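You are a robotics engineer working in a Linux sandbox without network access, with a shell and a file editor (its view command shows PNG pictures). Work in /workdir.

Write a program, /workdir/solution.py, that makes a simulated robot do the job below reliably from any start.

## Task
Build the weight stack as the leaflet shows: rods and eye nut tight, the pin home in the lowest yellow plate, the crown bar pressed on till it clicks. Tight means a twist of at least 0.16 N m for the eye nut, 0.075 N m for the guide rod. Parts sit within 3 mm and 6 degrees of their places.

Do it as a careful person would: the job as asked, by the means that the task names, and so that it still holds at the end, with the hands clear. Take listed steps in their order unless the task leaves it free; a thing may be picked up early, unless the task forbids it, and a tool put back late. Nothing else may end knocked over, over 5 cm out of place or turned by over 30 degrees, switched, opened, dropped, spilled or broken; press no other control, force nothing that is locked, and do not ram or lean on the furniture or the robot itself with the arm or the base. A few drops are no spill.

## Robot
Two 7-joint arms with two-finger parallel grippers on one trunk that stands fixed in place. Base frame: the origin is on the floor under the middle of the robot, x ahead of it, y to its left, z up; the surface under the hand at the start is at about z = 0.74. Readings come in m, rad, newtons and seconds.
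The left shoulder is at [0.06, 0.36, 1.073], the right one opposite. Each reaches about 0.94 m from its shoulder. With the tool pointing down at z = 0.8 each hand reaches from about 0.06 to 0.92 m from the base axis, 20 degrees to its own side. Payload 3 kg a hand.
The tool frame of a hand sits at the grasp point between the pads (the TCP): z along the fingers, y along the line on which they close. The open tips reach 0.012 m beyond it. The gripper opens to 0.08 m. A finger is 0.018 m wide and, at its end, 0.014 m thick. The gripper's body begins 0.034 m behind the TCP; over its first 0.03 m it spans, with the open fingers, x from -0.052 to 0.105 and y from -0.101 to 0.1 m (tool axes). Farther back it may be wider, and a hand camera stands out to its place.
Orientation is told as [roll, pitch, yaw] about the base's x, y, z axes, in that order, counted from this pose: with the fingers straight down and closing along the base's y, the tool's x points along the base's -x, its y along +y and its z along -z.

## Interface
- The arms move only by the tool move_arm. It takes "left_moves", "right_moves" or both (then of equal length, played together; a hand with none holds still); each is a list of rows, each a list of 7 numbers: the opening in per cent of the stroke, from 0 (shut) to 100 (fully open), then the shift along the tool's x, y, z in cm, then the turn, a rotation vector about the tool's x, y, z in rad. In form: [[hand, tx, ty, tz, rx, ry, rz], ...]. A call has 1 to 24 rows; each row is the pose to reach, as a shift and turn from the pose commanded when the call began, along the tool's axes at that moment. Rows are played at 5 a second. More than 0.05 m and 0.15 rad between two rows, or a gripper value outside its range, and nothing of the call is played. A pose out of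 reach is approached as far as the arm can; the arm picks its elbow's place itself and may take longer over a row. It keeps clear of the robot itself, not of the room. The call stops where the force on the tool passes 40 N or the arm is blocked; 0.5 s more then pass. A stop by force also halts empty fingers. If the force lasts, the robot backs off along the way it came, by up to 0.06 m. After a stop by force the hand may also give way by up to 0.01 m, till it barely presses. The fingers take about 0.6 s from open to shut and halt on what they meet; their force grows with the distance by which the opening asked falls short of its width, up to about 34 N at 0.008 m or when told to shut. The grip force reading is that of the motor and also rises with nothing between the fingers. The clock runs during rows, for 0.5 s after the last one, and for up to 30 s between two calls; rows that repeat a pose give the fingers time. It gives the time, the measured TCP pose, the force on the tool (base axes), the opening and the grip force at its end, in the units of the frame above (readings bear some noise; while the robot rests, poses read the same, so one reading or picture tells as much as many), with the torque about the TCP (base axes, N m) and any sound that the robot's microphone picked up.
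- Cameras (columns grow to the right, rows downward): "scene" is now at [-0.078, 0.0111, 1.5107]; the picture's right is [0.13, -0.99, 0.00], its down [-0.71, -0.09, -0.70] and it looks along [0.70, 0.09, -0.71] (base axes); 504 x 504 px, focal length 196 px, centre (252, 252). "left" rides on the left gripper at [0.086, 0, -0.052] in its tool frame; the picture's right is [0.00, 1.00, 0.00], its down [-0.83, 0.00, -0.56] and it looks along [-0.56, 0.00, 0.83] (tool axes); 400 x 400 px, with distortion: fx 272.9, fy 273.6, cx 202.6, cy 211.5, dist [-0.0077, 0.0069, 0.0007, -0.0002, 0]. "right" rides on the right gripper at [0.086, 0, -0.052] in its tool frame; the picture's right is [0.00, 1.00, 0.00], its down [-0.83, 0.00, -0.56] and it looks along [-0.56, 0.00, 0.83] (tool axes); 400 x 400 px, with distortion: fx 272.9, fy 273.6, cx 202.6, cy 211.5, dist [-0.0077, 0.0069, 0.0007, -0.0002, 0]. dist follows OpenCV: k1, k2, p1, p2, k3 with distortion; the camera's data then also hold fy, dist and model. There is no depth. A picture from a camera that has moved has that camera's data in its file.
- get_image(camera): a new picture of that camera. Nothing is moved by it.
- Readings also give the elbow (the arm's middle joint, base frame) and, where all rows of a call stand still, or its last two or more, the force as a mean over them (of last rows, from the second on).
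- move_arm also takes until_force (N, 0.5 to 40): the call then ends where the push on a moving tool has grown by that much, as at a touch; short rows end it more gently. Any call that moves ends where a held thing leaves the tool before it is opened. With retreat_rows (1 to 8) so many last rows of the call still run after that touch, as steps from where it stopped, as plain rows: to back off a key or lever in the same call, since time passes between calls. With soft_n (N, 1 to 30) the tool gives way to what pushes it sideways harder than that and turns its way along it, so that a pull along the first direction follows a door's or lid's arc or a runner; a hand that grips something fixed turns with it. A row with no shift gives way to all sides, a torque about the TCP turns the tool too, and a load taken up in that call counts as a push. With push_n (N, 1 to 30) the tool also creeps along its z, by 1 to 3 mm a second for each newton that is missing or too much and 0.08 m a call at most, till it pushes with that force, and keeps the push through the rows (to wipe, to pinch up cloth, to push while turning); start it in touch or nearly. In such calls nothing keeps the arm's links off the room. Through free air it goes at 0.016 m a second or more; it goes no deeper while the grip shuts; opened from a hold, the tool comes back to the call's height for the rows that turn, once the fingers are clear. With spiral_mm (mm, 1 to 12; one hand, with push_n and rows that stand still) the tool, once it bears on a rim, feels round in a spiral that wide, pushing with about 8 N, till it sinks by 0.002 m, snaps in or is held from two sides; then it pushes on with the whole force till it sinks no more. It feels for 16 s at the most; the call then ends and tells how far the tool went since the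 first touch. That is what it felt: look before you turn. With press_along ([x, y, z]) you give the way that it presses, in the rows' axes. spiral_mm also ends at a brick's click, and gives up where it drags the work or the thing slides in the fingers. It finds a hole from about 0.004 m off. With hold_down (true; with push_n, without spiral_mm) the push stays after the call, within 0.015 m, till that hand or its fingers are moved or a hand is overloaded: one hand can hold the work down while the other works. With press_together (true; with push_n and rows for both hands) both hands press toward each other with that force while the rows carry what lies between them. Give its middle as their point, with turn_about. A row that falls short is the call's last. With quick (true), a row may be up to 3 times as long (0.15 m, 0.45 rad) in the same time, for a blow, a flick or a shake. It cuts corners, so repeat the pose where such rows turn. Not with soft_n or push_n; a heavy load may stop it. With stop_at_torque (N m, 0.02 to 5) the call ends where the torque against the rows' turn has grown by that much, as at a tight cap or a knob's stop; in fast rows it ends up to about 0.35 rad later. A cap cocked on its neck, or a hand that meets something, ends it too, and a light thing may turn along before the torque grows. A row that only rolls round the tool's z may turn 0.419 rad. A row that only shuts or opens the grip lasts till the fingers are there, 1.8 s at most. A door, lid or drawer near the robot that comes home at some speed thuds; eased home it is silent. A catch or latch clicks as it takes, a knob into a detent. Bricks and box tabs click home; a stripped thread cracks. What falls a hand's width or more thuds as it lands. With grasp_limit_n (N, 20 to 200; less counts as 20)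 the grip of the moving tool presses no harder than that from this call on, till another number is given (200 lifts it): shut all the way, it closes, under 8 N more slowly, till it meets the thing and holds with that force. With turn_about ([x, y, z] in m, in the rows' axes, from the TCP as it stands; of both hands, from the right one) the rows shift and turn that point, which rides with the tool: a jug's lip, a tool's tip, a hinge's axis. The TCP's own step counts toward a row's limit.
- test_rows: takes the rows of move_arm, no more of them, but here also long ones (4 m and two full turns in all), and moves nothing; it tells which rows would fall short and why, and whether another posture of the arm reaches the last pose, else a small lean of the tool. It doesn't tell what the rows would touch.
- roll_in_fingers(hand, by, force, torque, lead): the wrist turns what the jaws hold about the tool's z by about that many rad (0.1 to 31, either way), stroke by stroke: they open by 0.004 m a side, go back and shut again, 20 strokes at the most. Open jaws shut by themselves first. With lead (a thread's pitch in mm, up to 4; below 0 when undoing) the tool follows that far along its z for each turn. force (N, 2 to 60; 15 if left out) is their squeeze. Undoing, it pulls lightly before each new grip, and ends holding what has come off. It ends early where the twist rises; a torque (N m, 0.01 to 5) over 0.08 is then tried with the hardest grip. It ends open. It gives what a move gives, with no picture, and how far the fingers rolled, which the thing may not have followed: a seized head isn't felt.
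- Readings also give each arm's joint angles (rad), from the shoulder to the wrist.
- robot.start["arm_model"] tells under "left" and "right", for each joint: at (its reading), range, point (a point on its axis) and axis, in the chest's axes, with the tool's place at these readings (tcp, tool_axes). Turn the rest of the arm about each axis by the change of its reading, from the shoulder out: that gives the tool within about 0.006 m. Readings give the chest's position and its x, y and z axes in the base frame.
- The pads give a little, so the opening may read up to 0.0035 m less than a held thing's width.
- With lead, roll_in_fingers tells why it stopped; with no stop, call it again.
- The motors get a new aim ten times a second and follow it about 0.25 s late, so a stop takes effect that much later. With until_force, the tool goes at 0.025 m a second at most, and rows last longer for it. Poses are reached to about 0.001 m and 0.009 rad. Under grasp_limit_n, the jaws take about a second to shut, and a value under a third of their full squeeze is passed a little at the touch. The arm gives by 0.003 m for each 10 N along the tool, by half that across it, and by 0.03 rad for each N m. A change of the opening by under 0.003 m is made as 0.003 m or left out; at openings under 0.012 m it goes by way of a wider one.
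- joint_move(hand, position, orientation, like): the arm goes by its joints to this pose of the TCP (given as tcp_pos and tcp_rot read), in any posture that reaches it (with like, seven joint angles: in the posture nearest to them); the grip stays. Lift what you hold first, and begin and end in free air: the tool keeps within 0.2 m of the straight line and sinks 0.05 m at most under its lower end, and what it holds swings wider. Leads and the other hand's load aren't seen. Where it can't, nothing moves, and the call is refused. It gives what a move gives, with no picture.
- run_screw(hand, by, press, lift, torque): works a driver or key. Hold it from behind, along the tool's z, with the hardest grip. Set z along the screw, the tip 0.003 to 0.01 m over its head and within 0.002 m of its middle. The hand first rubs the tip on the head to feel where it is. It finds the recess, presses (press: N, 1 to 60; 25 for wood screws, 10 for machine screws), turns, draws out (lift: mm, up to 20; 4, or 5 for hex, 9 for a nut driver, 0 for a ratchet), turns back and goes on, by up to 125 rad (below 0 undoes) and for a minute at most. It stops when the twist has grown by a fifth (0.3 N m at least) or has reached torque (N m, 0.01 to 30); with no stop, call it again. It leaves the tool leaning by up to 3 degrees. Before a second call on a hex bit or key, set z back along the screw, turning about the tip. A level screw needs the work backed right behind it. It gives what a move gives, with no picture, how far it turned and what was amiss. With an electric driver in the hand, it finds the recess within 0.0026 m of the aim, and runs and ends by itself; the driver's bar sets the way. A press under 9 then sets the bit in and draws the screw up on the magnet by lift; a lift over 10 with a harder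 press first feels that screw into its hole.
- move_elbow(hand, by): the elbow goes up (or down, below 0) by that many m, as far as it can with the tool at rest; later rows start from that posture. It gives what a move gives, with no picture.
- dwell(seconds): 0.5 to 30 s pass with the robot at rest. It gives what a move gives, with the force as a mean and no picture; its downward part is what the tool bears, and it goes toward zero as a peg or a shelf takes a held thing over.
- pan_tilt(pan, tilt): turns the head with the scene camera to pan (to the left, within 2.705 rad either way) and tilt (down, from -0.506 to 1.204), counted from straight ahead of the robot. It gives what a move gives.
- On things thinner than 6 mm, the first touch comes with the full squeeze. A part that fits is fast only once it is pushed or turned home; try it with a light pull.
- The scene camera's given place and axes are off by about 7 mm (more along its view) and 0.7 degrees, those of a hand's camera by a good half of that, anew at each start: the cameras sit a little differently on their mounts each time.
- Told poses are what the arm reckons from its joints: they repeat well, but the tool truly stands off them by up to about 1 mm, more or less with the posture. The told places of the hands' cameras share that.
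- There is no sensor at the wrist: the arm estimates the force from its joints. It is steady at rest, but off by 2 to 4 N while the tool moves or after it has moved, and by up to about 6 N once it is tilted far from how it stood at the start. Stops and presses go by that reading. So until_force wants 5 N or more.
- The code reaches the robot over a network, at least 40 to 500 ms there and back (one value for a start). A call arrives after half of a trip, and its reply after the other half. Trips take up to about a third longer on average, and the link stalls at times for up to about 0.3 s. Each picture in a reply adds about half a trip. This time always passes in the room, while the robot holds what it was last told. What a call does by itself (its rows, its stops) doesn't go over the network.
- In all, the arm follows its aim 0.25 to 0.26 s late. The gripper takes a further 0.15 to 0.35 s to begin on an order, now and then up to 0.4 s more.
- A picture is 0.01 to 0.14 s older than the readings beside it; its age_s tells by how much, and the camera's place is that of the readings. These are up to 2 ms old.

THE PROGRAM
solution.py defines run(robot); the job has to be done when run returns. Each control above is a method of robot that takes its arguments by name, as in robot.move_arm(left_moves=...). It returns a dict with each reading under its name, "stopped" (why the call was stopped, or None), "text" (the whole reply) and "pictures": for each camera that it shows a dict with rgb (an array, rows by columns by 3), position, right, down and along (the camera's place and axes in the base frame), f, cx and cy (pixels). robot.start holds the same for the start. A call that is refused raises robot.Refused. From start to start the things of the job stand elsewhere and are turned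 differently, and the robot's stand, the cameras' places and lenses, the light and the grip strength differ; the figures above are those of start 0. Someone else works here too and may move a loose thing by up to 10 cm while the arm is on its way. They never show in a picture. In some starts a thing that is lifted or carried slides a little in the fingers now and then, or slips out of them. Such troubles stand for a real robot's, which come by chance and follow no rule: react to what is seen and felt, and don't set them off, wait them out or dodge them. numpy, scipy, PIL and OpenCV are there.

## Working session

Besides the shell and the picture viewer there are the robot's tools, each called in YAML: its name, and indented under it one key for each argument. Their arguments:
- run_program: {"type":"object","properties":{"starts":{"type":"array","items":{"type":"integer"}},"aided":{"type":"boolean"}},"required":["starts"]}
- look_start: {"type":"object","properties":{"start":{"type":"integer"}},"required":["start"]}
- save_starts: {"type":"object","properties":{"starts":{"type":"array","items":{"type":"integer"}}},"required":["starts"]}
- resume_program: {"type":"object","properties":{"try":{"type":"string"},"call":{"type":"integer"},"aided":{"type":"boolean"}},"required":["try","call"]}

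Start 0 reads:
t: 0.0
left_tcp_pos: [0.4849, 0.2051, 1.0344]
left_tcp_rot: [0.0, 0.002, 0.0]
left_force: [0.0, 0.0, 0.0]
left_wrist_torque: [0.0, 0.0, 0.0]
left_gripper_width: 0.08
left_grasp_force: 0.0
left_joint angles: [0.227, -0.241, 0.12, 2.436, 0.035, 0.946, 0.323]
left_elbow: [0.0621, 0.3491, 1.3991]
right_tcp_pos: [0.5438, -0.2059, 1.0052]
right_tcp_rot: [0.0, 0.0, 0.002]
right_force: [0.0, 0.0, 0.0]
right_wrist_torque: [0.0, 0.0, 0.0]
right_gripper_width: 0.08
right_grasp_force: 0.2
right_joint angles: [0.23, -0.038, 0.079, 2.295, 0.003, 0.885, 0.304]
right_elbow: [0.1272, -0.3381, 1.3922]
chest position: [0.0, 0.0001, 1.0732]
chest axes: [[1.0, 0.0004, 0.0], [-0.0004, 1.0, 0.0], [0.0, 0.0, 1.0]]
head pan, tilt: [0.129, 0.792]
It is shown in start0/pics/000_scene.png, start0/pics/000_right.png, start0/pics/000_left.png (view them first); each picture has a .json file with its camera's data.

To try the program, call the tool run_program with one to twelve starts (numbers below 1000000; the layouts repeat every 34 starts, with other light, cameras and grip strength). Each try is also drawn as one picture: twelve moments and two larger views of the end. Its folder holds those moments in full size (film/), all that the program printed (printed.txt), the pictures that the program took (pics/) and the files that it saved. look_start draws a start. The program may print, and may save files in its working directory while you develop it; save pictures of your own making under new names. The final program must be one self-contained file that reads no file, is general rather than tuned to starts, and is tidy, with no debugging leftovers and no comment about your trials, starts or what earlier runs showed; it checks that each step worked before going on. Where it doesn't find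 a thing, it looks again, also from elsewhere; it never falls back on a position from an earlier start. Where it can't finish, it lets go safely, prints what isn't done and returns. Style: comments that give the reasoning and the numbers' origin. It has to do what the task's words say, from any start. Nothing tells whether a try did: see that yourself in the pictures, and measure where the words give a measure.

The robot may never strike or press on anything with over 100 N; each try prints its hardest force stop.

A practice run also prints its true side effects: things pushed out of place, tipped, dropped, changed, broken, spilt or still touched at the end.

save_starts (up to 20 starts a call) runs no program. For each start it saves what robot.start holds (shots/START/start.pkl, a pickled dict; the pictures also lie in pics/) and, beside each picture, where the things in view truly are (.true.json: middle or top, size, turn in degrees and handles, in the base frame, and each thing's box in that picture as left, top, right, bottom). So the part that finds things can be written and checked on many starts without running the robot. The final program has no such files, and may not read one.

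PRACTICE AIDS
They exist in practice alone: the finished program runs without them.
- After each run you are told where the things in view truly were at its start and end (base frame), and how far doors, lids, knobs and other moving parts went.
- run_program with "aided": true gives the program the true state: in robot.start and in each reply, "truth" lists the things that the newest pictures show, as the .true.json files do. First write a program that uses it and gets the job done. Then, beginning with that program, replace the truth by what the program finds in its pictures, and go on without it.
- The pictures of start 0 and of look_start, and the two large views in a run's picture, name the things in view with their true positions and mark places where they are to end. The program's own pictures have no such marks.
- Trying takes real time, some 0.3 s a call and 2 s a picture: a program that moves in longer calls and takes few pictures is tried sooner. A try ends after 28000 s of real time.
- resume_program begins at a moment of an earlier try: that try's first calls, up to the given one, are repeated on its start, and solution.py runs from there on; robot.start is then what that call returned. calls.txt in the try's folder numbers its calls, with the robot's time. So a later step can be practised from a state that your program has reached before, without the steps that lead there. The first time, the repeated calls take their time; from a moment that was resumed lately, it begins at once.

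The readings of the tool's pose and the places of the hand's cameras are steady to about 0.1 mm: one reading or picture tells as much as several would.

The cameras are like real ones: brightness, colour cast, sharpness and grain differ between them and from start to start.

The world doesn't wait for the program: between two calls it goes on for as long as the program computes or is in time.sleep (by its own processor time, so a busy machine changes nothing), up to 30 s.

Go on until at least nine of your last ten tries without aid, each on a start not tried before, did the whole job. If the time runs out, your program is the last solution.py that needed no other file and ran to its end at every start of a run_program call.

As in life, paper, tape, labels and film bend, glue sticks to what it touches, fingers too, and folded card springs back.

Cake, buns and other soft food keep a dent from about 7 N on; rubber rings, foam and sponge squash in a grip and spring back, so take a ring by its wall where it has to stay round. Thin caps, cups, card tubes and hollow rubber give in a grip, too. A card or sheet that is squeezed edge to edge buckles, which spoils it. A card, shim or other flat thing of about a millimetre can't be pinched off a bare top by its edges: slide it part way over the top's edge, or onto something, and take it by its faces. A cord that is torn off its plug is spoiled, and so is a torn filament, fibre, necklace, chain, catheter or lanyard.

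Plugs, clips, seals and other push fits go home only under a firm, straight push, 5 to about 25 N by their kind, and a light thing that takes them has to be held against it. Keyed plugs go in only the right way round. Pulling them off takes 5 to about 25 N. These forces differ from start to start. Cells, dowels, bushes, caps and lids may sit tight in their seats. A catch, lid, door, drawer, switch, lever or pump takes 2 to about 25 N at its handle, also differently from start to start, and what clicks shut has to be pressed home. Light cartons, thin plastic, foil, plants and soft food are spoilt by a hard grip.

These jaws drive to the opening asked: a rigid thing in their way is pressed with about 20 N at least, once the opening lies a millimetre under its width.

```bash
cd /workdir; ls -laR . | head -50; cat start0/pics/*.json; nproc; free -g; python3 -c "import numpy, scipy, cv2, PIL; print(numpy.__version__, scipy.__version__, cv2.__version__, PIL.__version__)"; python3 --version; pip list 2>/dev/null
```

```text
.:
total 16
drwxr-xr-x  4 agent agent 4096 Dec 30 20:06 .
drwxr-xr-x 22 root  root  4096 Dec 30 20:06 ..
drwxr-xr-x  2 agent agent 4096 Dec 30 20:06 pics
drwxr-xr-x  3 agent agent 4096 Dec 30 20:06 start0

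./pics:
total 8
drwxr-xr-x 2 agent agent 4096 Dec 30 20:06 .
drwxr-xr-x 4 agent agent 4096 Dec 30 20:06 ..

./start0:
total 12
drwxr-xr-x 3 agent agent 4096 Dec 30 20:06 .
drwxr-xr-x 4 agent agent 4096 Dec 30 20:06 ..
drwxr-xr-x 2 agent agent 4096 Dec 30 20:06 pics

./start0/pics:
total 860
drwxr-xr-x 2 agent agent   4096 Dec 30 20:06 .
drwxr-xr-x 3 agent agent   4096 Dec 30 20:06 ..
-rw-r--r-- 1 agent agent    271 Jan  1  1970 000_left.json
-rw-r--r-- 1 agent agent 210120 Jan  1  1970 000_left.png
-rw-r--r-- 1 agent agent    274 Jan  1  1970 000_right.json
-rw-r--r-- 1 agent agent 254448 Jan  1  1970 000_right.png
-rw-r--r-- 1 agent agent    197 Jan  1  1970 000_scene.json
-rw-r--r-- 1 agent agent 387919 Jan  1  1970 000_scene.png
{"position": [0.3991, 0.2045, 1.087], "right": [0.0007, 1.0, 0.0011], "down": [0.8276, -0.0012, 0.5613], "along": [0.5613, 0.0005, -0.8276], "f": 272.9, "cx": 202.6, "cy": 211.5, "fy": 273.6, "dist": [-0.0077, 0.0069, 0.0007, -0.0002, 0], "model": "radial", "age_s": 0.1}{"position": [0.457, -0.2056, 1.0571], "right": [-0.0011, 1.0, 0.0002], "down": [0.8271, 0.0008, 0.5621], "along": [0.5621, 0.0009, -0.8271], "f": 272.9, "cx": 202.6, "cy": 211.5, "fy": 273.6, "dist": [-0.0077, 0.0069, 0.0007, -0.0002, 0], "model": "radial", "age_s": 0.105}{"position": [-0.078, 0.0111, 1.5107], "right": [0.129, -0.9916, 0.0], "down": [-0.7058, -0.0918, -0.7025], "along": [0.6966, 0.0906, -0.7117], "f": 196.3, "cx": 252.0, "cy": 252.0, "age_s": 0.094}2
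               total        used        free      shared  buff/cache   available
Mem:               3           0           3           0           0           3
Swap:              0           0           0
2.3.5 1.16.1 4.12.0 12.3.0
Python 3.13.15
```

View /workdir/start0/pics/000_scene.png

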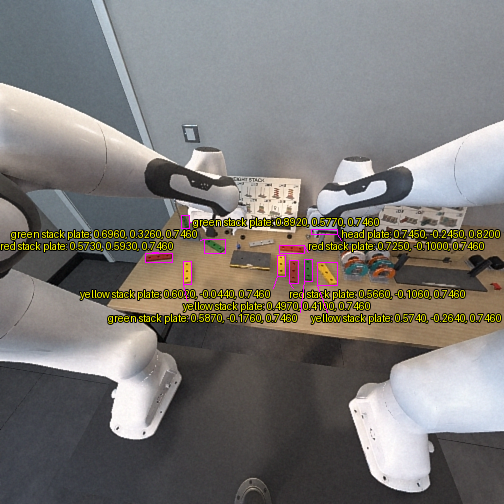

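View /workdir/start0/pics/000_right.png

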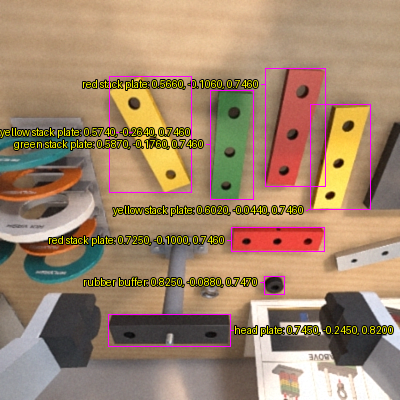

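View /workdir/start0/pics/000_left.png

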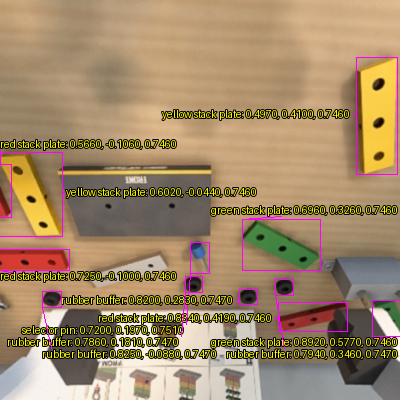

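save_starts:
  starts: [0,1,2,3,4,5,6,7,8,9,10,11,12,13,14,15,16]

```text
shots/0: start.pkl, pics/000_scene.true.json, pics/000_right.true.json, pics/000_left.true.json
shots/1: start.pkl, pics/000_scene.true.json, pics/000_right.true.json, pics/000_left.true.json
shots/2: start.pkl, pics/000_scene.true.json, pics/000_right.true.json, pics/000_left.true.json
shots/3: start.pkl, pics/000_scene.true.json, pics/000_right.true.json, pics/000_left.true.json
shots/4: start.pkl, pics/000_scene.true.json, pics/000_right.true.json, pics/000_left.true.json
shots/5: start.pkl, pics/000_scene.true.json, pics/000_right.true.json, pics/000_left.true.json
shots/6: start.pkl, pics/000_scene.true.json, pics/000_right.true.json, pics/000_left.true.json
shots/7: start.pkl, pics/000_scene.true.json, pics/000_right.true.json, pics/000_left.true.json
shots/8: start.pkl, pics/000_scene.true.json, pics/000_right.true.json, pics/000_left.true.json
shots/9: start.pkl, pics/000_scene.true.json, pics/000_right.true.json, pics/000_left.true.json
shots/10: start.pkl, pics/000_scene.true.json, pics/000_right.true.json, pics/000_left.true.json
shots/11: start.pkl, pics/000_scene.true.json, pics/000_right.true.json, pics/000_left.true.json
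shots/12: start.pkl, pics/000_scene.true.json, pics/000_right.true.json, pics/000_left.true.json
shots/13: start.pkl, pics/000_scene.true.json, pics/000_right.true.json, pics/000_left.true.json
shots/14: start.pkl, pics/000_scene.true.json, pics/000_right.true.json, pics/000_left.true.json
shots/15: start.pkl, pics/000_scene.true.json, pics/000_right.true.json, pics/000_left.true.json
shots/16: start.pkl, pics/000_scene.true.json, pics/000_right.true.json, pics/000_left.true.json
```

look_start:
  start: 1

```text
t: 0.0
left_tcp_pos: [0.5079, 0.122, 1.0164]
left_tcp_rot: [0.0, 0.0, 0.002]
left_force: [0.0, 0.0, 0.0]
left_wrist_torque: [0.0, 0.0, 0.0]
left_gripper_width: 0.0801
left_grasp_force: 0.0
left_joint angles: [0.37, -0.054, 0.119, 2.283, 0.009, 0.915, 0.483]
left_elbow: [0.116, 0.3279, 1.3931]
right_tcp_pos: [0.5863, -0.2954, 1.0051]
right_tcp_rot: [0.0, 0.0, 0.0]
right_force: [0.0, 0.0, 0.0]
right_wrist_torque: [0.0, 0.0, 0.0]
right_gripper_width: 0.0801
right_grasp_force: 0.0
right_joint angles: [0.096, 0.026, 0.026, 2.218, 0.0, 0.899, 0.122]
right_elbow: [0.15, -0.349, 1.387]
chest position: [-0.0002, -0.0001, 1.0731]
chest axes: [[1.0, 0.0004, 0.0], [-0.0004, 1.0, 0.0], [0.0, 0.0, 1.0]]
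head pan, tilt: [0.028, 0.789]
pictures: runs/002_start1/pics/000_scene.png, runs/002_start1/pics/000_right.png, runs/002_start1/pics/000_left.png
```

save_starts:
  starts: [17,18,19,20,21,22,23,24,25,26,27,28,29,30,31,32,33]

```text
shots/17: start.pkl, pics/000_scene.true.json, pics/000_right.true.json, pics/000_left.true.json
shots/18: start.pkl, pics/000_scene.true.json, pics/000_right.true.json, pics/000_left.true.json
shots/19: start.pkl, pics/000_scene.true.json, pics/000_right.true.json, pics/000_left.true.json
shots/20: start.pkl, pics/000_scene.true.json, pics/000_right.true.json, pics/000_left.true.json
shots/21: start.pkl, pics/000_scene.true.json, pics/000_right.true.json, pics/000_left.true.json
shots/22: start.pkl, pics/000_scene.true.json, pics/000_right.true.json, pics/000_left.true.json
shots/23: start.pkl, pics/000_scene.true.json, pics/000_right.true.json, pics/000_left.true.json
shots/24: start.pkl, pics/000_scene.true.json, pics/000_right.true.json, pics/000_left.true.json
shots/25: start.pkl, pics/000_scene.true.json, pics/000_right.true.json, pics/000_left.true.json
shots/26: start.pkl, pics/000_scene.true.json, pics/000_right.true.json, pics/000_left.true.json
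shots/27: start.pkl, pics/000_scene.true.json, pics/000_right.true.json, pics/000_left.true.json
shots/28: start.pkl, pics/000_scene.true.json, pics/000_right.true.json, pics/000_left.true.json
shots/29: start.pkl, pics/000_scene.true.json, pics/000_right.true.json, pics/000_left.true.json
shots/30: start.pkl, pics/000_scene.true.json, pics/000_right.true.json, pics/000_left.true.json
shots/31: start.pkl, pics/000_scene.true.json, pics/000_right.true.json, pics/000_left.true.json
shots/32: start.pkl, pics/000_scene.true.json, pics/000_right.true.json, pics/000_left.true.json
shots/33: start.pkl, pics/000_scene.true.json, pics/000_right.true.json, pics/000_left.true.json
```

```bash
cd /workdir; ls -R shots/0; for c in scene left right; do echo == $c; cat shots/0/pics/000_$c.true.json; echo; done; python3 -c "
import pickle
d=pickle.load(open('shots/0/start.pkl','rb'))
for k,v in d.items():
    if k=='pictures':
        for c,p in v.items(): print(c,{a:(b.shape if a=='rgb' else b) for a,b in p.items()})
    else: print(k,repr(v))
"
```

```text
shots/0:
pics
start.pkl

shots/0/pics:
000_left.json
000_left.png
000_left.true.json
000_right.json
000_right.png
000_right.true.json
000_scene.json
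000_scene.png
000_scene.true.json
== scene
{"time_s": 0.0, "things": [{"name": "red stack plate", "centre": [0.884, 0.419, 0.746], "size": [0.13, 0.036, 0.012], "yaw": 112.0, "tilt": 0, "foot_top_z": [0.74, 0.752]}, {"name": "red stack plate", "centre": [0.566, -0.106, 0.746], "size": [0.13, 0.036, 0.012], "yaw": -3.0, "tilt": 0, "foot_top_z": [0.74, 0.752], "box": [289, 260, 298, 283]}, {"name": "red stack plate", "centre": [0.573, 0.593, 0.746], "size": [0.13, 0.036, 0.012], "yaw": 106.0, "tilt": 0, "foot_top_z": [0.74, 0.752], "box": [145, 253, 172, 262]}, {"name": "red stack plate", "centre": [0.725, -0.1, 0.746], "size": [0.13, 0.036, 0.012], "yaw": -91.0, "tilt": 0, "foot_top_z": [0.74, 0.752], "box": [279, 245, 304, 253]}, {"name": "yellow stack plate", "centre": [0.602, -0.044, 0.746], "size": [0.13, 0.036, 0.012], "yaw": 2.0, "tilt": 0, "foot_top_z": [0.74, 0.752], "box": [277, 255, 285, 276]}, {"name": "yellow stack plate", "centre": [0.497, 0.41, 0.746], "size": [0.13, 0.036, 0.012], "yaw": -160.0, "tilt": 0, "foot_top_z": [0.74, 0.752], "box": [183, 261, 191, 284]}, {"name": "yellow stack plate", "centre": [0.574, -0.264, 0.746], "size": [0.13, 0.036, 0.012], "yaw": -159.0, "tilt": 0, "foot_top_z": [0.74, 0.752], "box": [317, 262, 337, 285]}, {"name": "green stack plate", "centre": [0.892, 0.577, 0.746], "size": [0.13, 0.036, 0.012], "yaw": 33.0, "tilt": 0, "foot_top_z": [0.74, 0.752], "box": [181, 215, 189, 228]}, {"name": "green stack plate", "centre": [0.587, -0.176, 0.746], "size": [0.13, 0.036, 0.012], "yaw": -3.0, "tilt": 0, "foot_top_z": [0.74, 0.752], "box": [304, 259, 312, 281]}, {"name": "green stack plate", "centre": [0.696, 0.326, 0.746], "size": [0.13, 0.036, 0.012], "yaw": 58.0, "tilt": 0, "foot_top_z": [0.74, 0.752], "box": [204, 239, 225, 253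]}, {"name": "head plate", "centre": [0.745, -0.245, 0.82], "size": [0.13, 0.036, 0.15], "yaw": -90.0, "tilt": 0, "foot_top_z": [0.745, 0.895], "box": [311, 229, 337, 234]}, {"name": "selector pin", "centre": [0.72, 0.197, 0.751], "size": [0.021, 0.021, 0.062], "yaw": -70.0, "tilt": 91, "foot_top_z": [0.738, 0.763]}, {"name": "rubber buffer", "centre": [0.82, 0.283, 0.747], "size": [0.03, 0.03, 0.014], "yaw": 45.0, "tilt": 0, "foot_top_z": [0.74, 0.754]}, {"name": "rubber buffer", "centre": [0.786, 0.181, 0.747], "size": [0.03, 0.03, 0.014], "yaw": -82.0, "tilt": 0, "foot_top_z": [0.74, 0.754]}, {"name": "rubber buffer", "centre": [0.794, 0.346, 0.747], "size": [0.03, 0.03, 0.014], "yaw": -66.0, "tilt": 0, "foot_top_z": [0.74, 0.754]}, {"name": "rubber buffer", "centre": [0.825, -0.088, 0.747], "size": [0.03, 0.03, 0.014], "yaw": -178.0, "tilt": 0, "foot_top_z": [0.74, 0.754]}]}
== left
{"time_s": 0.0, "things": [{"name": "red stack plate", "centre": [0.884, 0.419, 0.746], "size": [0.13, 0.036, 0.012], "yaw": 112.0, "tilt": 0, "foot_top_z": [0.74, 0.752], "box": [278, 302, 347, 331]}, {"name": "red stack plate", "centre": [0.566, -0.106, 0.746], "size": [0.13, 0.036, 0.012], "yaw": -3.0, "tilt": 0, "foot_top_z": [0.74, 0.752], "box": [-10, 164, 11, 217]}, {"name": "red stack plate", "centre": [0.573, 0.593, 0.746], "size": [0.13, 0.036, 0.012], "yaw": 106.0, "tilt": 0, "foot_top_z": [0.74, 0.752]}, {"name": "red stack plate", "centre": [0.725, -0.1, 0.746], "size": [0.13, 0.036, 0.012], "yaw": -91.0, "tilt": 0, "foot_top_z": [0.74, 0.752], "box": [-10, 249, 69, 270]}, {"name": "yellow stack plate", "centre": [0.602, -0.044, 0.746], "size": [0.13, 0.036, 0.012], "yaw": 2.0, "tilt": 0, "foot_top_z": [0.74, 0.752], "box": [-3, 152, 62, 236]}, {"name": "yellow stack plate",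 "centre": [0.497, 0.41, 0.746], "size": [0.13, 0.036, 0.012], "yaw": -160.0, "tilt": 0, "foot_top_z": [0.74, 0.752], "box": [356, 57, 397, 174]}, {"name": "yellow stack plate", "centre": [0.574, -0.264, 0.746], "size": [0.13, 0.036, 0.012], "yaw": -159.0, "tilt": 0, "foot_top_z": [0.74, 0.752]}, {"name": "green stack plate", "centre": [0.892, 0.577, 0.746], "size": [0.13, 0.036, 0.012], "yaw": 33.0, "tilt": 0, "foot_top_z": [0.74, 0.752], "box": [372, 300, 407, 336]}, {"name": "green stack plate", "centre": [0.587, -0.176, 0.746], "size": [0.13, 0.036, 0.012], "yaw": -3.0, "tilt": 0, "foot_top_z": [0.74, 0.752]}, {"name": "green stack plate", "centre": [0.696, 0.326, 0.746], "size": [0.13, 0.036, 0.012], "yaw": 58.0, "tilt": 0, "foot_top_z": [0.74, 0.752], "box": [242, 219, 320, 270]}, {"name": "head plate", "centre": [0.745, -0.245, 0.82], "size": [0.13, 0.036, 0.15], "yaw": -90.0, "tilt": 0, "foot_top_z": [0.745, 0.895]}, {"name": "selector pin", "centre": [0.72, 0.197, 0.751], "size": [0.021, 0.021, 0.062], "yaw": -70.0, "tilt": 91, "foot_top_z": [0.738, 0.763], "box": [190, 242, 209, 273]}, {"name": "rubber buffer", "centre": [0.82, 0.283, 0.747], "size": [0.03, 0.03, 0.014], "yaw": 45.0, "tilt": 0, "foot_top_z": [0.74, 0.754], "box": [239, 289, 257, 304]}, {"name": "rubber buffer", "centre": [0.786, 0.181, 0.747], "size": [0.03, 0.03, 0.014], "yaw": -82.0, "tilt": 0, "foot_top_z": [0.74, 0.754], "box": [185, 276, 202, 292]}, {"name": "rubber buffer", "centre": [0.794, 0.346, 0.747], "size": [0.03, 0.03, 0.014], "yaw": -66.0, "tilt": 0, "foot_top_z": [0.74, 0.754], "box": [275, 279, 293, 295]}, {"name": "rubber buffer", "centre": [0.825, -0.088, 0.747], "size": [0.03, 0.03, 0.014], "yaw": -178.0, "tilt": 0, "foot_top_z": [0.74, 0.754], "box": [42, 291, 61, 307]}]}
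== right
{"time_s": 0.0, "things": [{"name": "red stack plate", "centre": [0.884, 0.419, 0.746], "size": [0.13, 0.036, 0.012], "yaw": 112.0, "tilt": 0, "foot_top_z": [0.74, 0.752]}, {"name": "red stack plate", "centre": [0.566, -0.106, 0.746], "size": [0.13, 0.036, 0.012], "yaw": -3.0, "tilt": 0, "foot_top_z": [0.74, 0.752], "box": [265, 68, 325, 186]}, {"name": "red stack plate", "centre": [0.573, 0.593, 0.746], "size": [0.13, 0.036, 0.012], "yaw": 106.0, "tilt": 0, "foot_top_z": [0.74, 0.752]}, {"name": "red stack plate", "centre": [0.725, -0.1, 0.746], "size": [0.13, 0.036, 0.012], "yaw": -91.0, "tilt": 0, "foot_top_z": [0.74, 0.752], "box": [231, 227, 324, 251]}, {"name": "yellow stack plate", "centre": [0.602, -0.044, 0.746], "size": [0.13, 0.036, 0.012], "yaw": 2.0, "tilt": 0, "foot_top_z": [0.74, 0.752], "box": [310, 104, 370, 209]}, {"name": "yellow stack plate", "centre": [0.497, 0.41, 0.746], "size": [0.13, 0.036, 0.012], "yaw": -160.0, "tilt": 0, "foot_top_z": [0.74, 0.752]}, {"name": "yellow stack plate", "centre": [0.574, -0.264, 0.746], "size": [0.13, 0.036, 0.012], "yaw": -159.0, "tilt": 0, "foot_top_z": [0.74, 0.752], "box": [109, 76, 191, 192]}, {"name": "green stack plate", "centre": [0.892, 0.577, 0.746], "size": [0.13, 0.036, 0.012], "yaw": 33.0, "tilt": 0, "foot_top_z": [0.74, 0.752]}, {"name": "green stack plate", "centre": [0.587, -0.176, 0.746], "size": [0.13, 0.036, 0.012], "yaw": -3.0, "tilt": 0, "foot_top_z": [0.74, 0.752], "box": [210, 90, 253, 199]}, {"name": "green stack plate", "centre": [0.696, 0.326, 0.746], "size": [0.13, 0.036, 0.012], "yaw": 58.0, "tilt": 0, "foot_top_z": [0.74, 0.752]}, {"name": "head plate", "centre": [0.745, -0.245, 0.82], "size": [0.13, 0.036, 0.15], "yaw": -90.0, "tilt": 0, "foot_top_z": [0.745, 0.895], "box": [108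, 314, 230, 346]}, {"name": "selector pin", "centre": [0.72, 0.197, 0.751], "size": [0.021, 0.021, 0.062], "yaw": -70.0, "tilt": 91, "foot_top_z": [0.738, 0.763]}, {"name": "rubber buffer", "centre": [0.82, 0.283, 0.747], "size": [0.03, 0.03, 0.014], "yaw": 45.0, "tilt": 0, "foot_top_z": [0.74, 0.754]}, {"name": "rubber buffer", "centre": [0.786, 0.181, 0.747], "size": [0.03, 0.03, 0.014], "yaw": -82.0, "tilt": 0, "foot_top_z": [0.74, 0.754]}, {"name": "rubber buffer", "centre": [0.794, 0.346, 0.747], "size": [0.03, 0.03, 0.014], "yaw": -66.0, "tilt": 0, "foot_top_z": [0.74, 0.754]}, {"name": "rubber buffer", "centre": [0.825, -0.088, 0.747], "size": [0.03, 0.03, 0.014], "yaw": -178.0, "tilt": 0, "foot_top_z": [0.74, 0.754], "box": [264, 276, 284, 294]}]}
stopped None
text 't: 0.0\nleft_tcp_pos: [0.4849, 0.2051, 1.0344]\nleft_tcp_rot: [0.0, 0.002, 0.0]\nleft_force: [0.0, 0.0, 0.0]\nleft_wrist_torque: [0.0, 0.0, 0.0]\nleft_gripper_width: 0.08\nleft_grasp_force: 0.0\nleft_joint angles: [0.227, -0.241, 0.12, 2.436, 0.035, 0.946, 0.323]\nleft_elbow: [0.0621, 0.3491, 1.3991]\nright_tcp_pos: [0.5438, -0.2059, 1.0052]\nright_tcp_rot: [0.0, 0.0, 0.002]\nright_force: [0.0, 0.0, 0.0]\nright_wrist_torque: [0.0, 0.0, 0.0]\nright_gripper_width: 0.08\nright_grasp_force: 0.2\nright_joint angles: [0.23, -0.038, 0.079, 2.295, 0.003, 0.885, 0.304]\nright_elbow: [0.1272, -0.3381, 1.3922]\nchest position: [0.0, 0.0001, 1.0732]\nchest axes: [[1.0, 0.0004, 0.0], [-0.0004, 1.0, 0.0], [0.0, 0.0, 1.0]]\nhead pan, tilt: [0.129, 0.792]'
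t 0.0
left_tcp_pos [0.4849, 0.2051, 1.0344]
left_tcp_rot [0.0, 0.002, 0.0]
left_force [0.0, 0.0, 0.0]
left_wrist_torque [0.0, 0.0, 0.0]
left_gripper_width 0.08
left_grasp_force 0.0
left_joint angles [0.227, -0.241, 0.12, 2.436, 0.035, 0.946, 0.323]
left_elbow [0.0621, 0.3491, 1.3991]
right_tcp_pos [0.5438, -0.2059, 1.0052]
right_tcp_rot [0.0, 0.0, 0.002]
right_force [0.0, 0.0, 0.0]
right_wrist_torque [0.0, 0.0, 0.0]
right_gripper_width 0.08
right_grasp_force 0.2
right_joint angles [0.23, -0.038, 0.079, 2.295, 0.003, 0.885, 0.304]
right_elbow [0.1272, -0.3381, 1.3922]
chest position [0.0, 0.0001, 1.0732]
chest axes [[1.0, 0.0004, 0.0], [-0.0004, 1.0, 0.0], [0.0, 0.0, 1.0]]
head pan, tilt [0.129, 0.792]
scene {'position': array([-0.078 ,  0.0111,  1.5107]), 'right': array([ 0.129 , -0.9916,  0.    ]), 'down': array([-0.7058, -0.0918, -0.7025]), 'along': array([ 0.6966,  0.0906, -0.7117]), 'f': 196.3, 'cx': 252.0, 'cy': 252.0, 'age_s': 0.094, 'rgb': (504, 504, 3)}
right {'position': array([ 0.457 , -0.2056,  1.0571]), 'right': array([-1.1e-03,  1.0e+00,  2.0e-04]), 'down': array([8.271e-01, 8.000e-04, 5.621e-01]), 'along': array([ 0.5621,  0.0009, -0.8271]), 'f': 272.9, 'cx': 202.6, 'cy': 211.5, 'fy': 273.6, 'dist': array([-0.0077,  0.0069,  0.0007, -0.0002,  0.    ]), 'model': 'radial', 'age_s': 0.105, 'rgb': (400, 400, 3)}
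left {'position': array([0.3991, 0.2045, 1.087 ]), 'right': array([7.0e-04, 1.0e+00, 1.1e-03]), 'down': array([ 0.8276, -0.0012,  0.5613]), 'along': array([ 5.613e-01,  5.000e-04, -8.276e-01]), 'f': 272.9, 'cx': 202.6, 'cy': 211.5, 'fy': 273.6, 'dist': array([-0.0077,  0.0069,  0.0007, -0.0002,  0.    ]), 'model': 'radial', 'age_s': 0.1, 'rgb': (400, 400, 3)}
arm_model {'left': {'at': [0.22689, -0.24138, 0.12025, 2.43613, 0.03491, 0.94667, 0.32254], 'range': [[-2.86234, 2.86234], [-1.72788, 1.72788], [-2.86234, 2.86234], [0.10472, 3.03687], [-2.86234, 2.86234], [-0.57596, 3.12414], [-3.64774, 2.07694]], 'point': [[0.06, 0.36, 0.0], [0.06, 0.36, 0.0], [-0.0136, 0.377, 0.3068], [0.0616, 0.3495, 0.3264], [0.4017, 0.2326, 0.1685], [0.4017, 0.2326, 0.1685], [0.4851, 0.2047, 0.0614]], 'axis': [[0.0, 0.0, -1.0], [0.2249, 0.9744, 0.0], [0.233, -0.0538, -0.971], [0.3367, 0.9412, 0.0287], [-0.7689, 0.2573, 0.5853], [0.3175, 0.9482, 0.0003], [0.001, -0.0007, 1.0]], 'slides': [False, False, False, False, False, False, False], 'tcp': [0.485, 0.2048, -0.0386], 'tool_axes': [[-1.0, 0.0006, 0.001], [0.0006, 1.0, 0.0007], [-0.001, 0.0007, -1.0]]}, 'right': {'at': [0.22986, -0.03822, 0.07784, 2.29581, 0.00419, 0.88436, 0.30386], 'range': [[-2.86234, 2.86234], [-1.72788, 1.72788], [-2.86234, 2.86234], [0.10472, 3.03687], [-2.86234, 2.86234], [-0.57596, 3.12414], [-3.64774, 2.07694]], 'point': [[0.06, -0.36, 0.0], [0.06, -0.36, 0.0], [0.0482, -0.3628, 0.3158], [0.1268, -0.3378, 0.3189], [0.4598, -0.2325, 0.1392], [0.4598, -0.2325, 0.1392], [0.5437, -0.2061, 0.0321]], 'axis': [[0.0, 0.0, 1.0], [-0.2279, 0.9737, 0.0], [-0.0372, -0.0087, 0.9993], [-0.3028, 0.953, -0.003], [0.7374, 0.2323, -0.6342], [-0.3003, 0.9538, 0.0003], [-0.0006, 0.0001, -1.0]], 'slides': [False, False, False, False, False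, False, False], 'tcp': [0.5436, -0.2061, -0.0679], 'tool_axes': [[-1.0, -0.0012, 0.0006], [-0.0012, 1.0, 0.0001], [-0.0006, 0.0001, -1.0]]}}
```

```bash
cd /workdir; mkdir -p tmp; cat > tools.py <<'E'
import pickle, json, numpy as np, cv2, glob
def load(s): return pickle.load(open(f'/workdir/shots/{s}/start.pkl','rb'))
def truth(s): return json.load(open(f'/workdir/shots/{s}/pics/000_scene.true.json'))['things']
def save(name,img,k=1): 
    if k!=1: img=cv2.resize(img,None,fx=k,fy=k,interpolation=cv2.INTER_CUBIC)
    cv2.imwrite('/workdir/tmp/'+name,np.ascontiguousarray(img[...,::-1]))
E
python3 -c "
from tools import *
d=load(0)
a=d['pictures']
save('a.png',np.hstack([a['left']['rgb'][::-1,::-1],a['right']['rgb'][::-1,::-1]]),2.3)
save('b.png',a['scene']['rgb'][150:330,120:420],5)
import collections
for s in range(34):
    t=truth(s)
    print(s,dict(collections.Counter(x['name'] for x in t)))
"
```

```text
0 {'red stack plate': 4, 'yellow stack plate': 3, 'green stack plate': 3, 'head plate': 1, 'selector pin': 1, 'rubber buffer': 4}
1 {'red stack plate': 4, 'yellow stack plate': 3, 'green stack plate': 3, 'head plate': 1, 'selector pin': 1, 'rubber buffer': 4}
2 {'red stack plate': 4, 'yellow stack plate': 3, 'green stack plate': 3, 'head plate': 1, 'selector pin': 1, 'rubber buffer': 4}
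3 {'red stack plate': 4, 'yellow stack plate': 3, 'green stack plate': 3, 'head plate': 1, 'selector pin': 1, 'rubber buffer': 4}
4 {'red stack plate': 4, 'yellow stack plate': 3, 'green stack plate': 3, 'head plate': 1, 'selector pin': 1, 'rubber buffer': 4}
5 {'red stack plate': 4, 'yellow stack plate': 3, 'green stack plate': 3, 'head plate': 1, 'selector pin': 1, 'rubber buffer': 4}
6 {'red stack plate': 4, 'yellow stack plate': 3, 'green stack plate': 3, 'head plate': 1, 'selector pin': 1, 'rubber buffer': 3, 'eye nut': 1}
7 {'red stack plate': 4, 'yellow stack plate': 3, 'green stack plate': 3, 'head plate': 1, 'selector pin': 1, 'rubber buffer': 4}
8 {'red stack plate': 4, 'yellow stack plate': 3, 'green stack plate': 3, 'head plate': 1, 'selector pin': 1, 'rubber buffer': 3, 'eye nut': 1}
9 {'red stack plate': 4, 'yellow stack plate': 3, 'green stack plate': 3, 'head plate': 1, 'selector pin': 1, 'rubber buffer': 4}
10 {'red stack plate': 4, 'yellow stack plate': 3, 'green stack plate': 3, 'head plate': 1, 'selector pin': 1, 'rubber buffer': 4}
11 {'red stack plate': 4, 'yellow stack plate': 3, 'green stack plate': 3, 'head plate': 1, 'selector pin': 1, 'rubber buffer': 4}
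12 {'red stack plate': 4, 'yellow stack plate': 3, 'green stack plate': 3, 'head plate': 1, 'selector pin': 1, 'rubber buffer': 4}
13 {'red stack plate': 4, 'yellow stack plate': 3, 'green stack plate': 3, 'head plate': 1, 'selector pin': 1, 'rubber buffer': 4}
14 {'red stack plate': 4, 'yellow stack plate': 3, 'green stack plate': 3, 'head plate': 1, 'selector pin': 1, 'rubber buffer': 4}
15 {'red stack plate': 4, 'yellow stack plate': 3, 'green stack plate': 3, 'head plate': 1, 'selector pin': 1, 'rubber buffer': 4}
16 {'red stack plate': 4, 'yellow stack plate': 3, 'green stack plate': 3, 'head plate': 1, 'selector pin': 1, 'rubber buffer': 4}
17 {'red stack plate': 4, 'yellow stack plate': 3, 'green stack plate': 3, 'head plate': 1, 'selector pin': 1, 'rubber buffer': 4}
18 {'red stack plate': 4, 'yellow stack plate': 3, 'green stack plate': 3, 'head plate': 1, 'selector pin': 1, 'rubber buffer': 4}
19 {'red stack plate': 4, 'yellow stack plate': 3, 'green stack plate': 3, 'head plate': 1, 'selector pin': 1, 'rubber buffer': 4}
20 {'red stack plate': 4, 'yellow stack plate': 3, 'green stack plate': 3, 'head plate': 1, 'selector pin': 1, 'rubber buffer': 4}
21 {'red stack plate': 4, 'yellow stack plate': 3, 'green stack plate': 3, 'head plate': 1, 'selector pin': 1, 'rubber buffer': 4}
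22 {'red stack plate': 4, 'yellow stack plate': 3, 'green stack plate': 3, 'head plate': 1, 'selector pin': 1, 'rubber buffer': 4}
23 {'red stack plate': 4, 'yellow stack plate': 3, 'green stack plate': 3, 'head plate': 1, 'selector pin': 1, 'rubber buffer': 4}
24 {'red stack plate': 4, 'yellow stack plate': 3, 'green stack plate': 3, 'head plate': 1, 'selector pin': 1, 'rubber buffer': 4}
25 {'red stack plate': 4, 'yellow stack plate': 3, 'green stack plate': 3, 'head plate': 1, 'selector pin': 1, 'rubber buffer': 4}
26 {'red stack plate': 4, 'yellow stack plate': 3, 'green stack plate': 3, 'head plate': 1, 'selector pin': 1, 'rubber buffer': 4}
27 {'red stack plate': 4, 'yellow stack plate': 3, 'green stack plate': 3, 'head plate': 1, 'selector pin': 1, 'rubber buffer': 4}
28 {'red stack plate': 4, 'yellow stack plate': 3, 'green stack plate': 3, 'head plate': 1, 'selector pin': 1, 'rubber buffer': 4}
29 {'red stack plate': 4, 'yellow stack plate': 3, 'green stack plate': 3, 'head plate': 1, 'selector pin': 1, 'rubber buffer': 4}
30 {'red stack plate': 4, 'yellow stack plate': 3, 'green stack plate': 3, 'head plate': 1, 'selector pin': 1, 'rubber buffer': 4}
31 {'red stack plate': 4, 'yellow stack plate': 3, 'green stack plate': 3, 'head plate': 1, 'selector pin': 1, 'rubber buffer': 4}
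32 {'red stack plate': 4, 'yellow stack plate': 3, 'green stack plate': 3, 'head plate': 1, 'selector pin': 1, 'rubber buffer': 4}
33 {'red stack plate': 4, 'yellow stack plate': 3, 'green stack plate': 3, 'head plate': 1, 'selector pin': 1, 'rubber buffer': 4}
```

View /workdir/tmp/a.png

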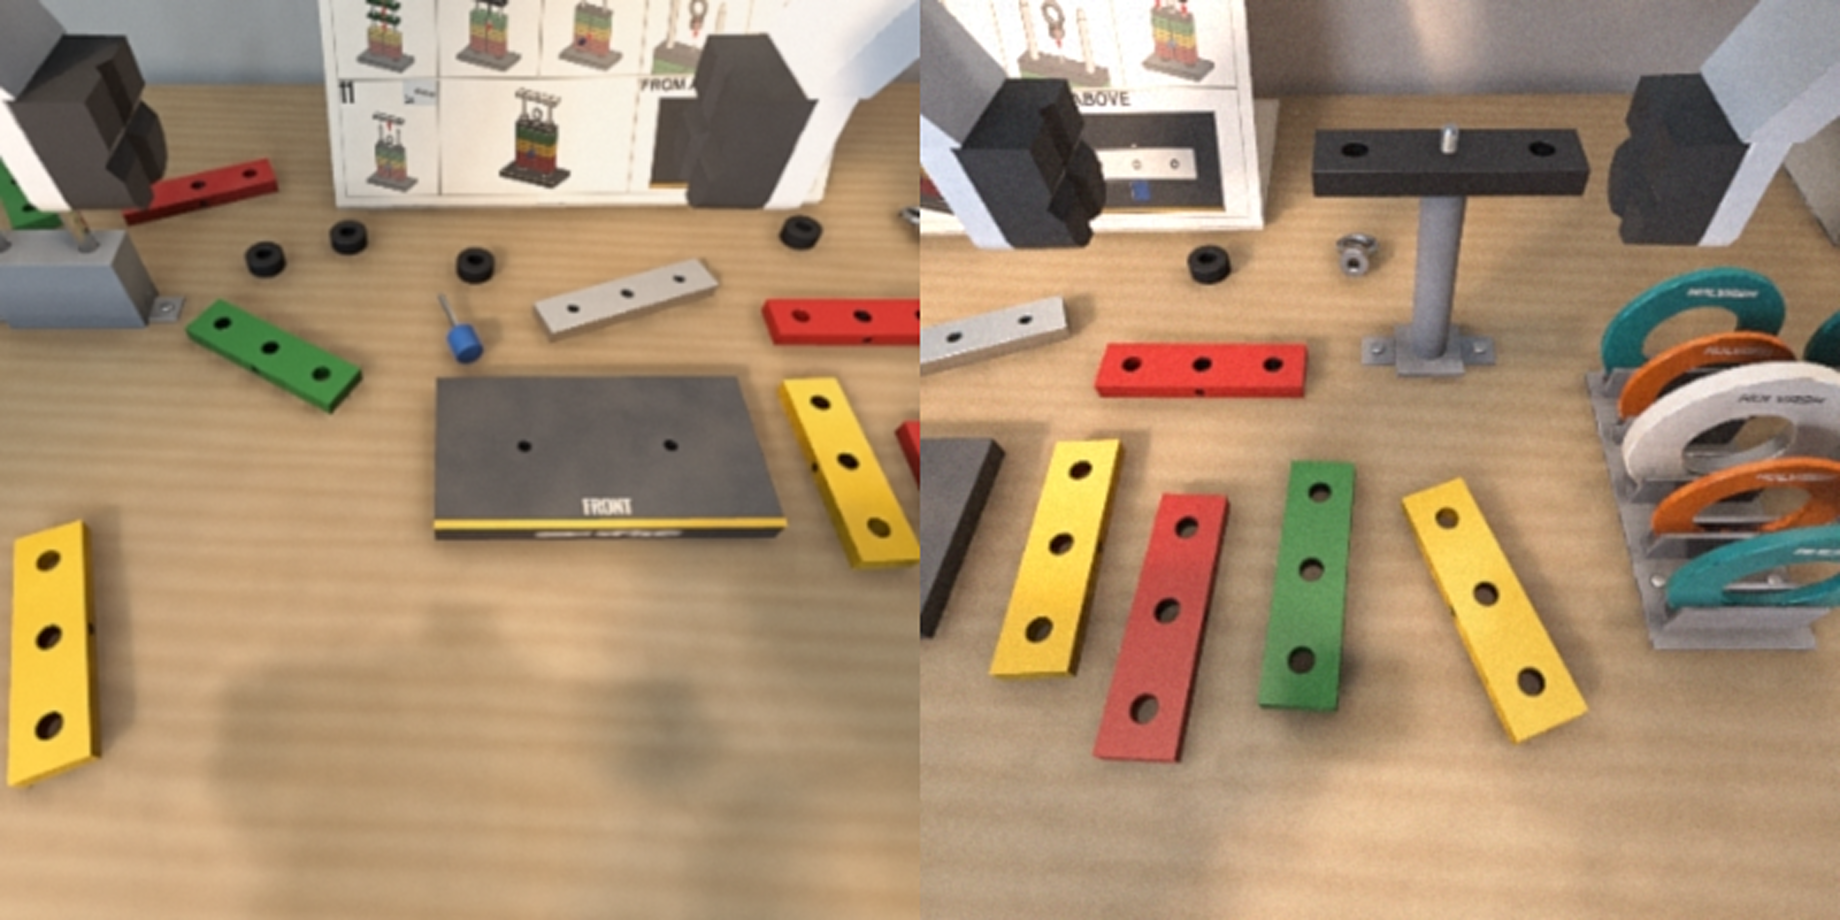

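View /workdir/tmp/b.png

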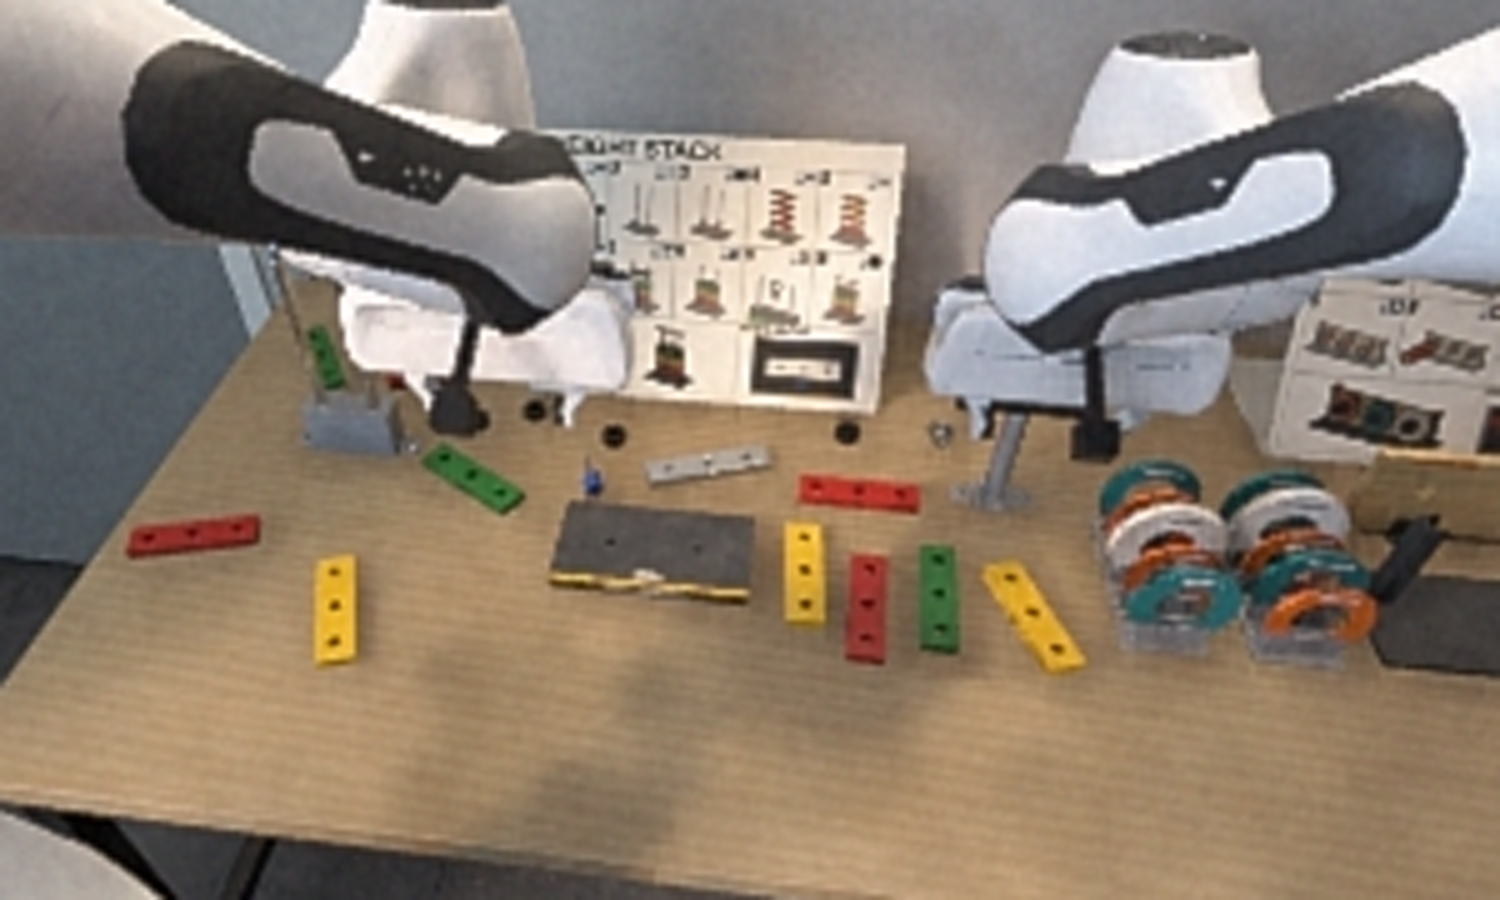

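```bash
cd /workdir; cat >> tools.py <<'E'
def ortho(p, z=0.74, x0=0.25,x1=1.05,y0=-0.8,y1=0.8,res=0.002):
    xs=np.arange(x1,x0,-res); ys=np.arange(y1,y0,-res)
    X,Y=np.meshgrid(xs,ys,indexing='ij')
    P=np.stack([X,Y,np.full_like(X,z)],-1)-p['position']
    d=P@p['along']; u=P@p['right']/d; v=P@p['down']/d
    mu=p['cx']+p['f']*u; mv=p['cy']+p.get('fy',p['f'])*v
    mu[d<0]=-10
    return cv2.remap(p['rgb'],mu.astype('f4'),mv.astype('f4'),cv2.INTER_CUBIC)
E
python3 -c "
from tools import *
for k in range(3):
  ims=[]
  for s in range(k*12,k*12+12):
    im=load(s%34)['pictures']['scene']['rgb'][150:340,90:420]
    im=cv2.resize(im,None,fx=2,fy=2,interpolation=cv2.INTER_CUBIC)
    cv2.putText(im,str(s),(5,25),0,1,(255,0,0),2)
    ims.append(im)
  save(f'm{k}.png',np.vstack([np.hstack(ims[i*3:i*3+3]) for i in range(4)]))
"
```

```text
(no output)
```

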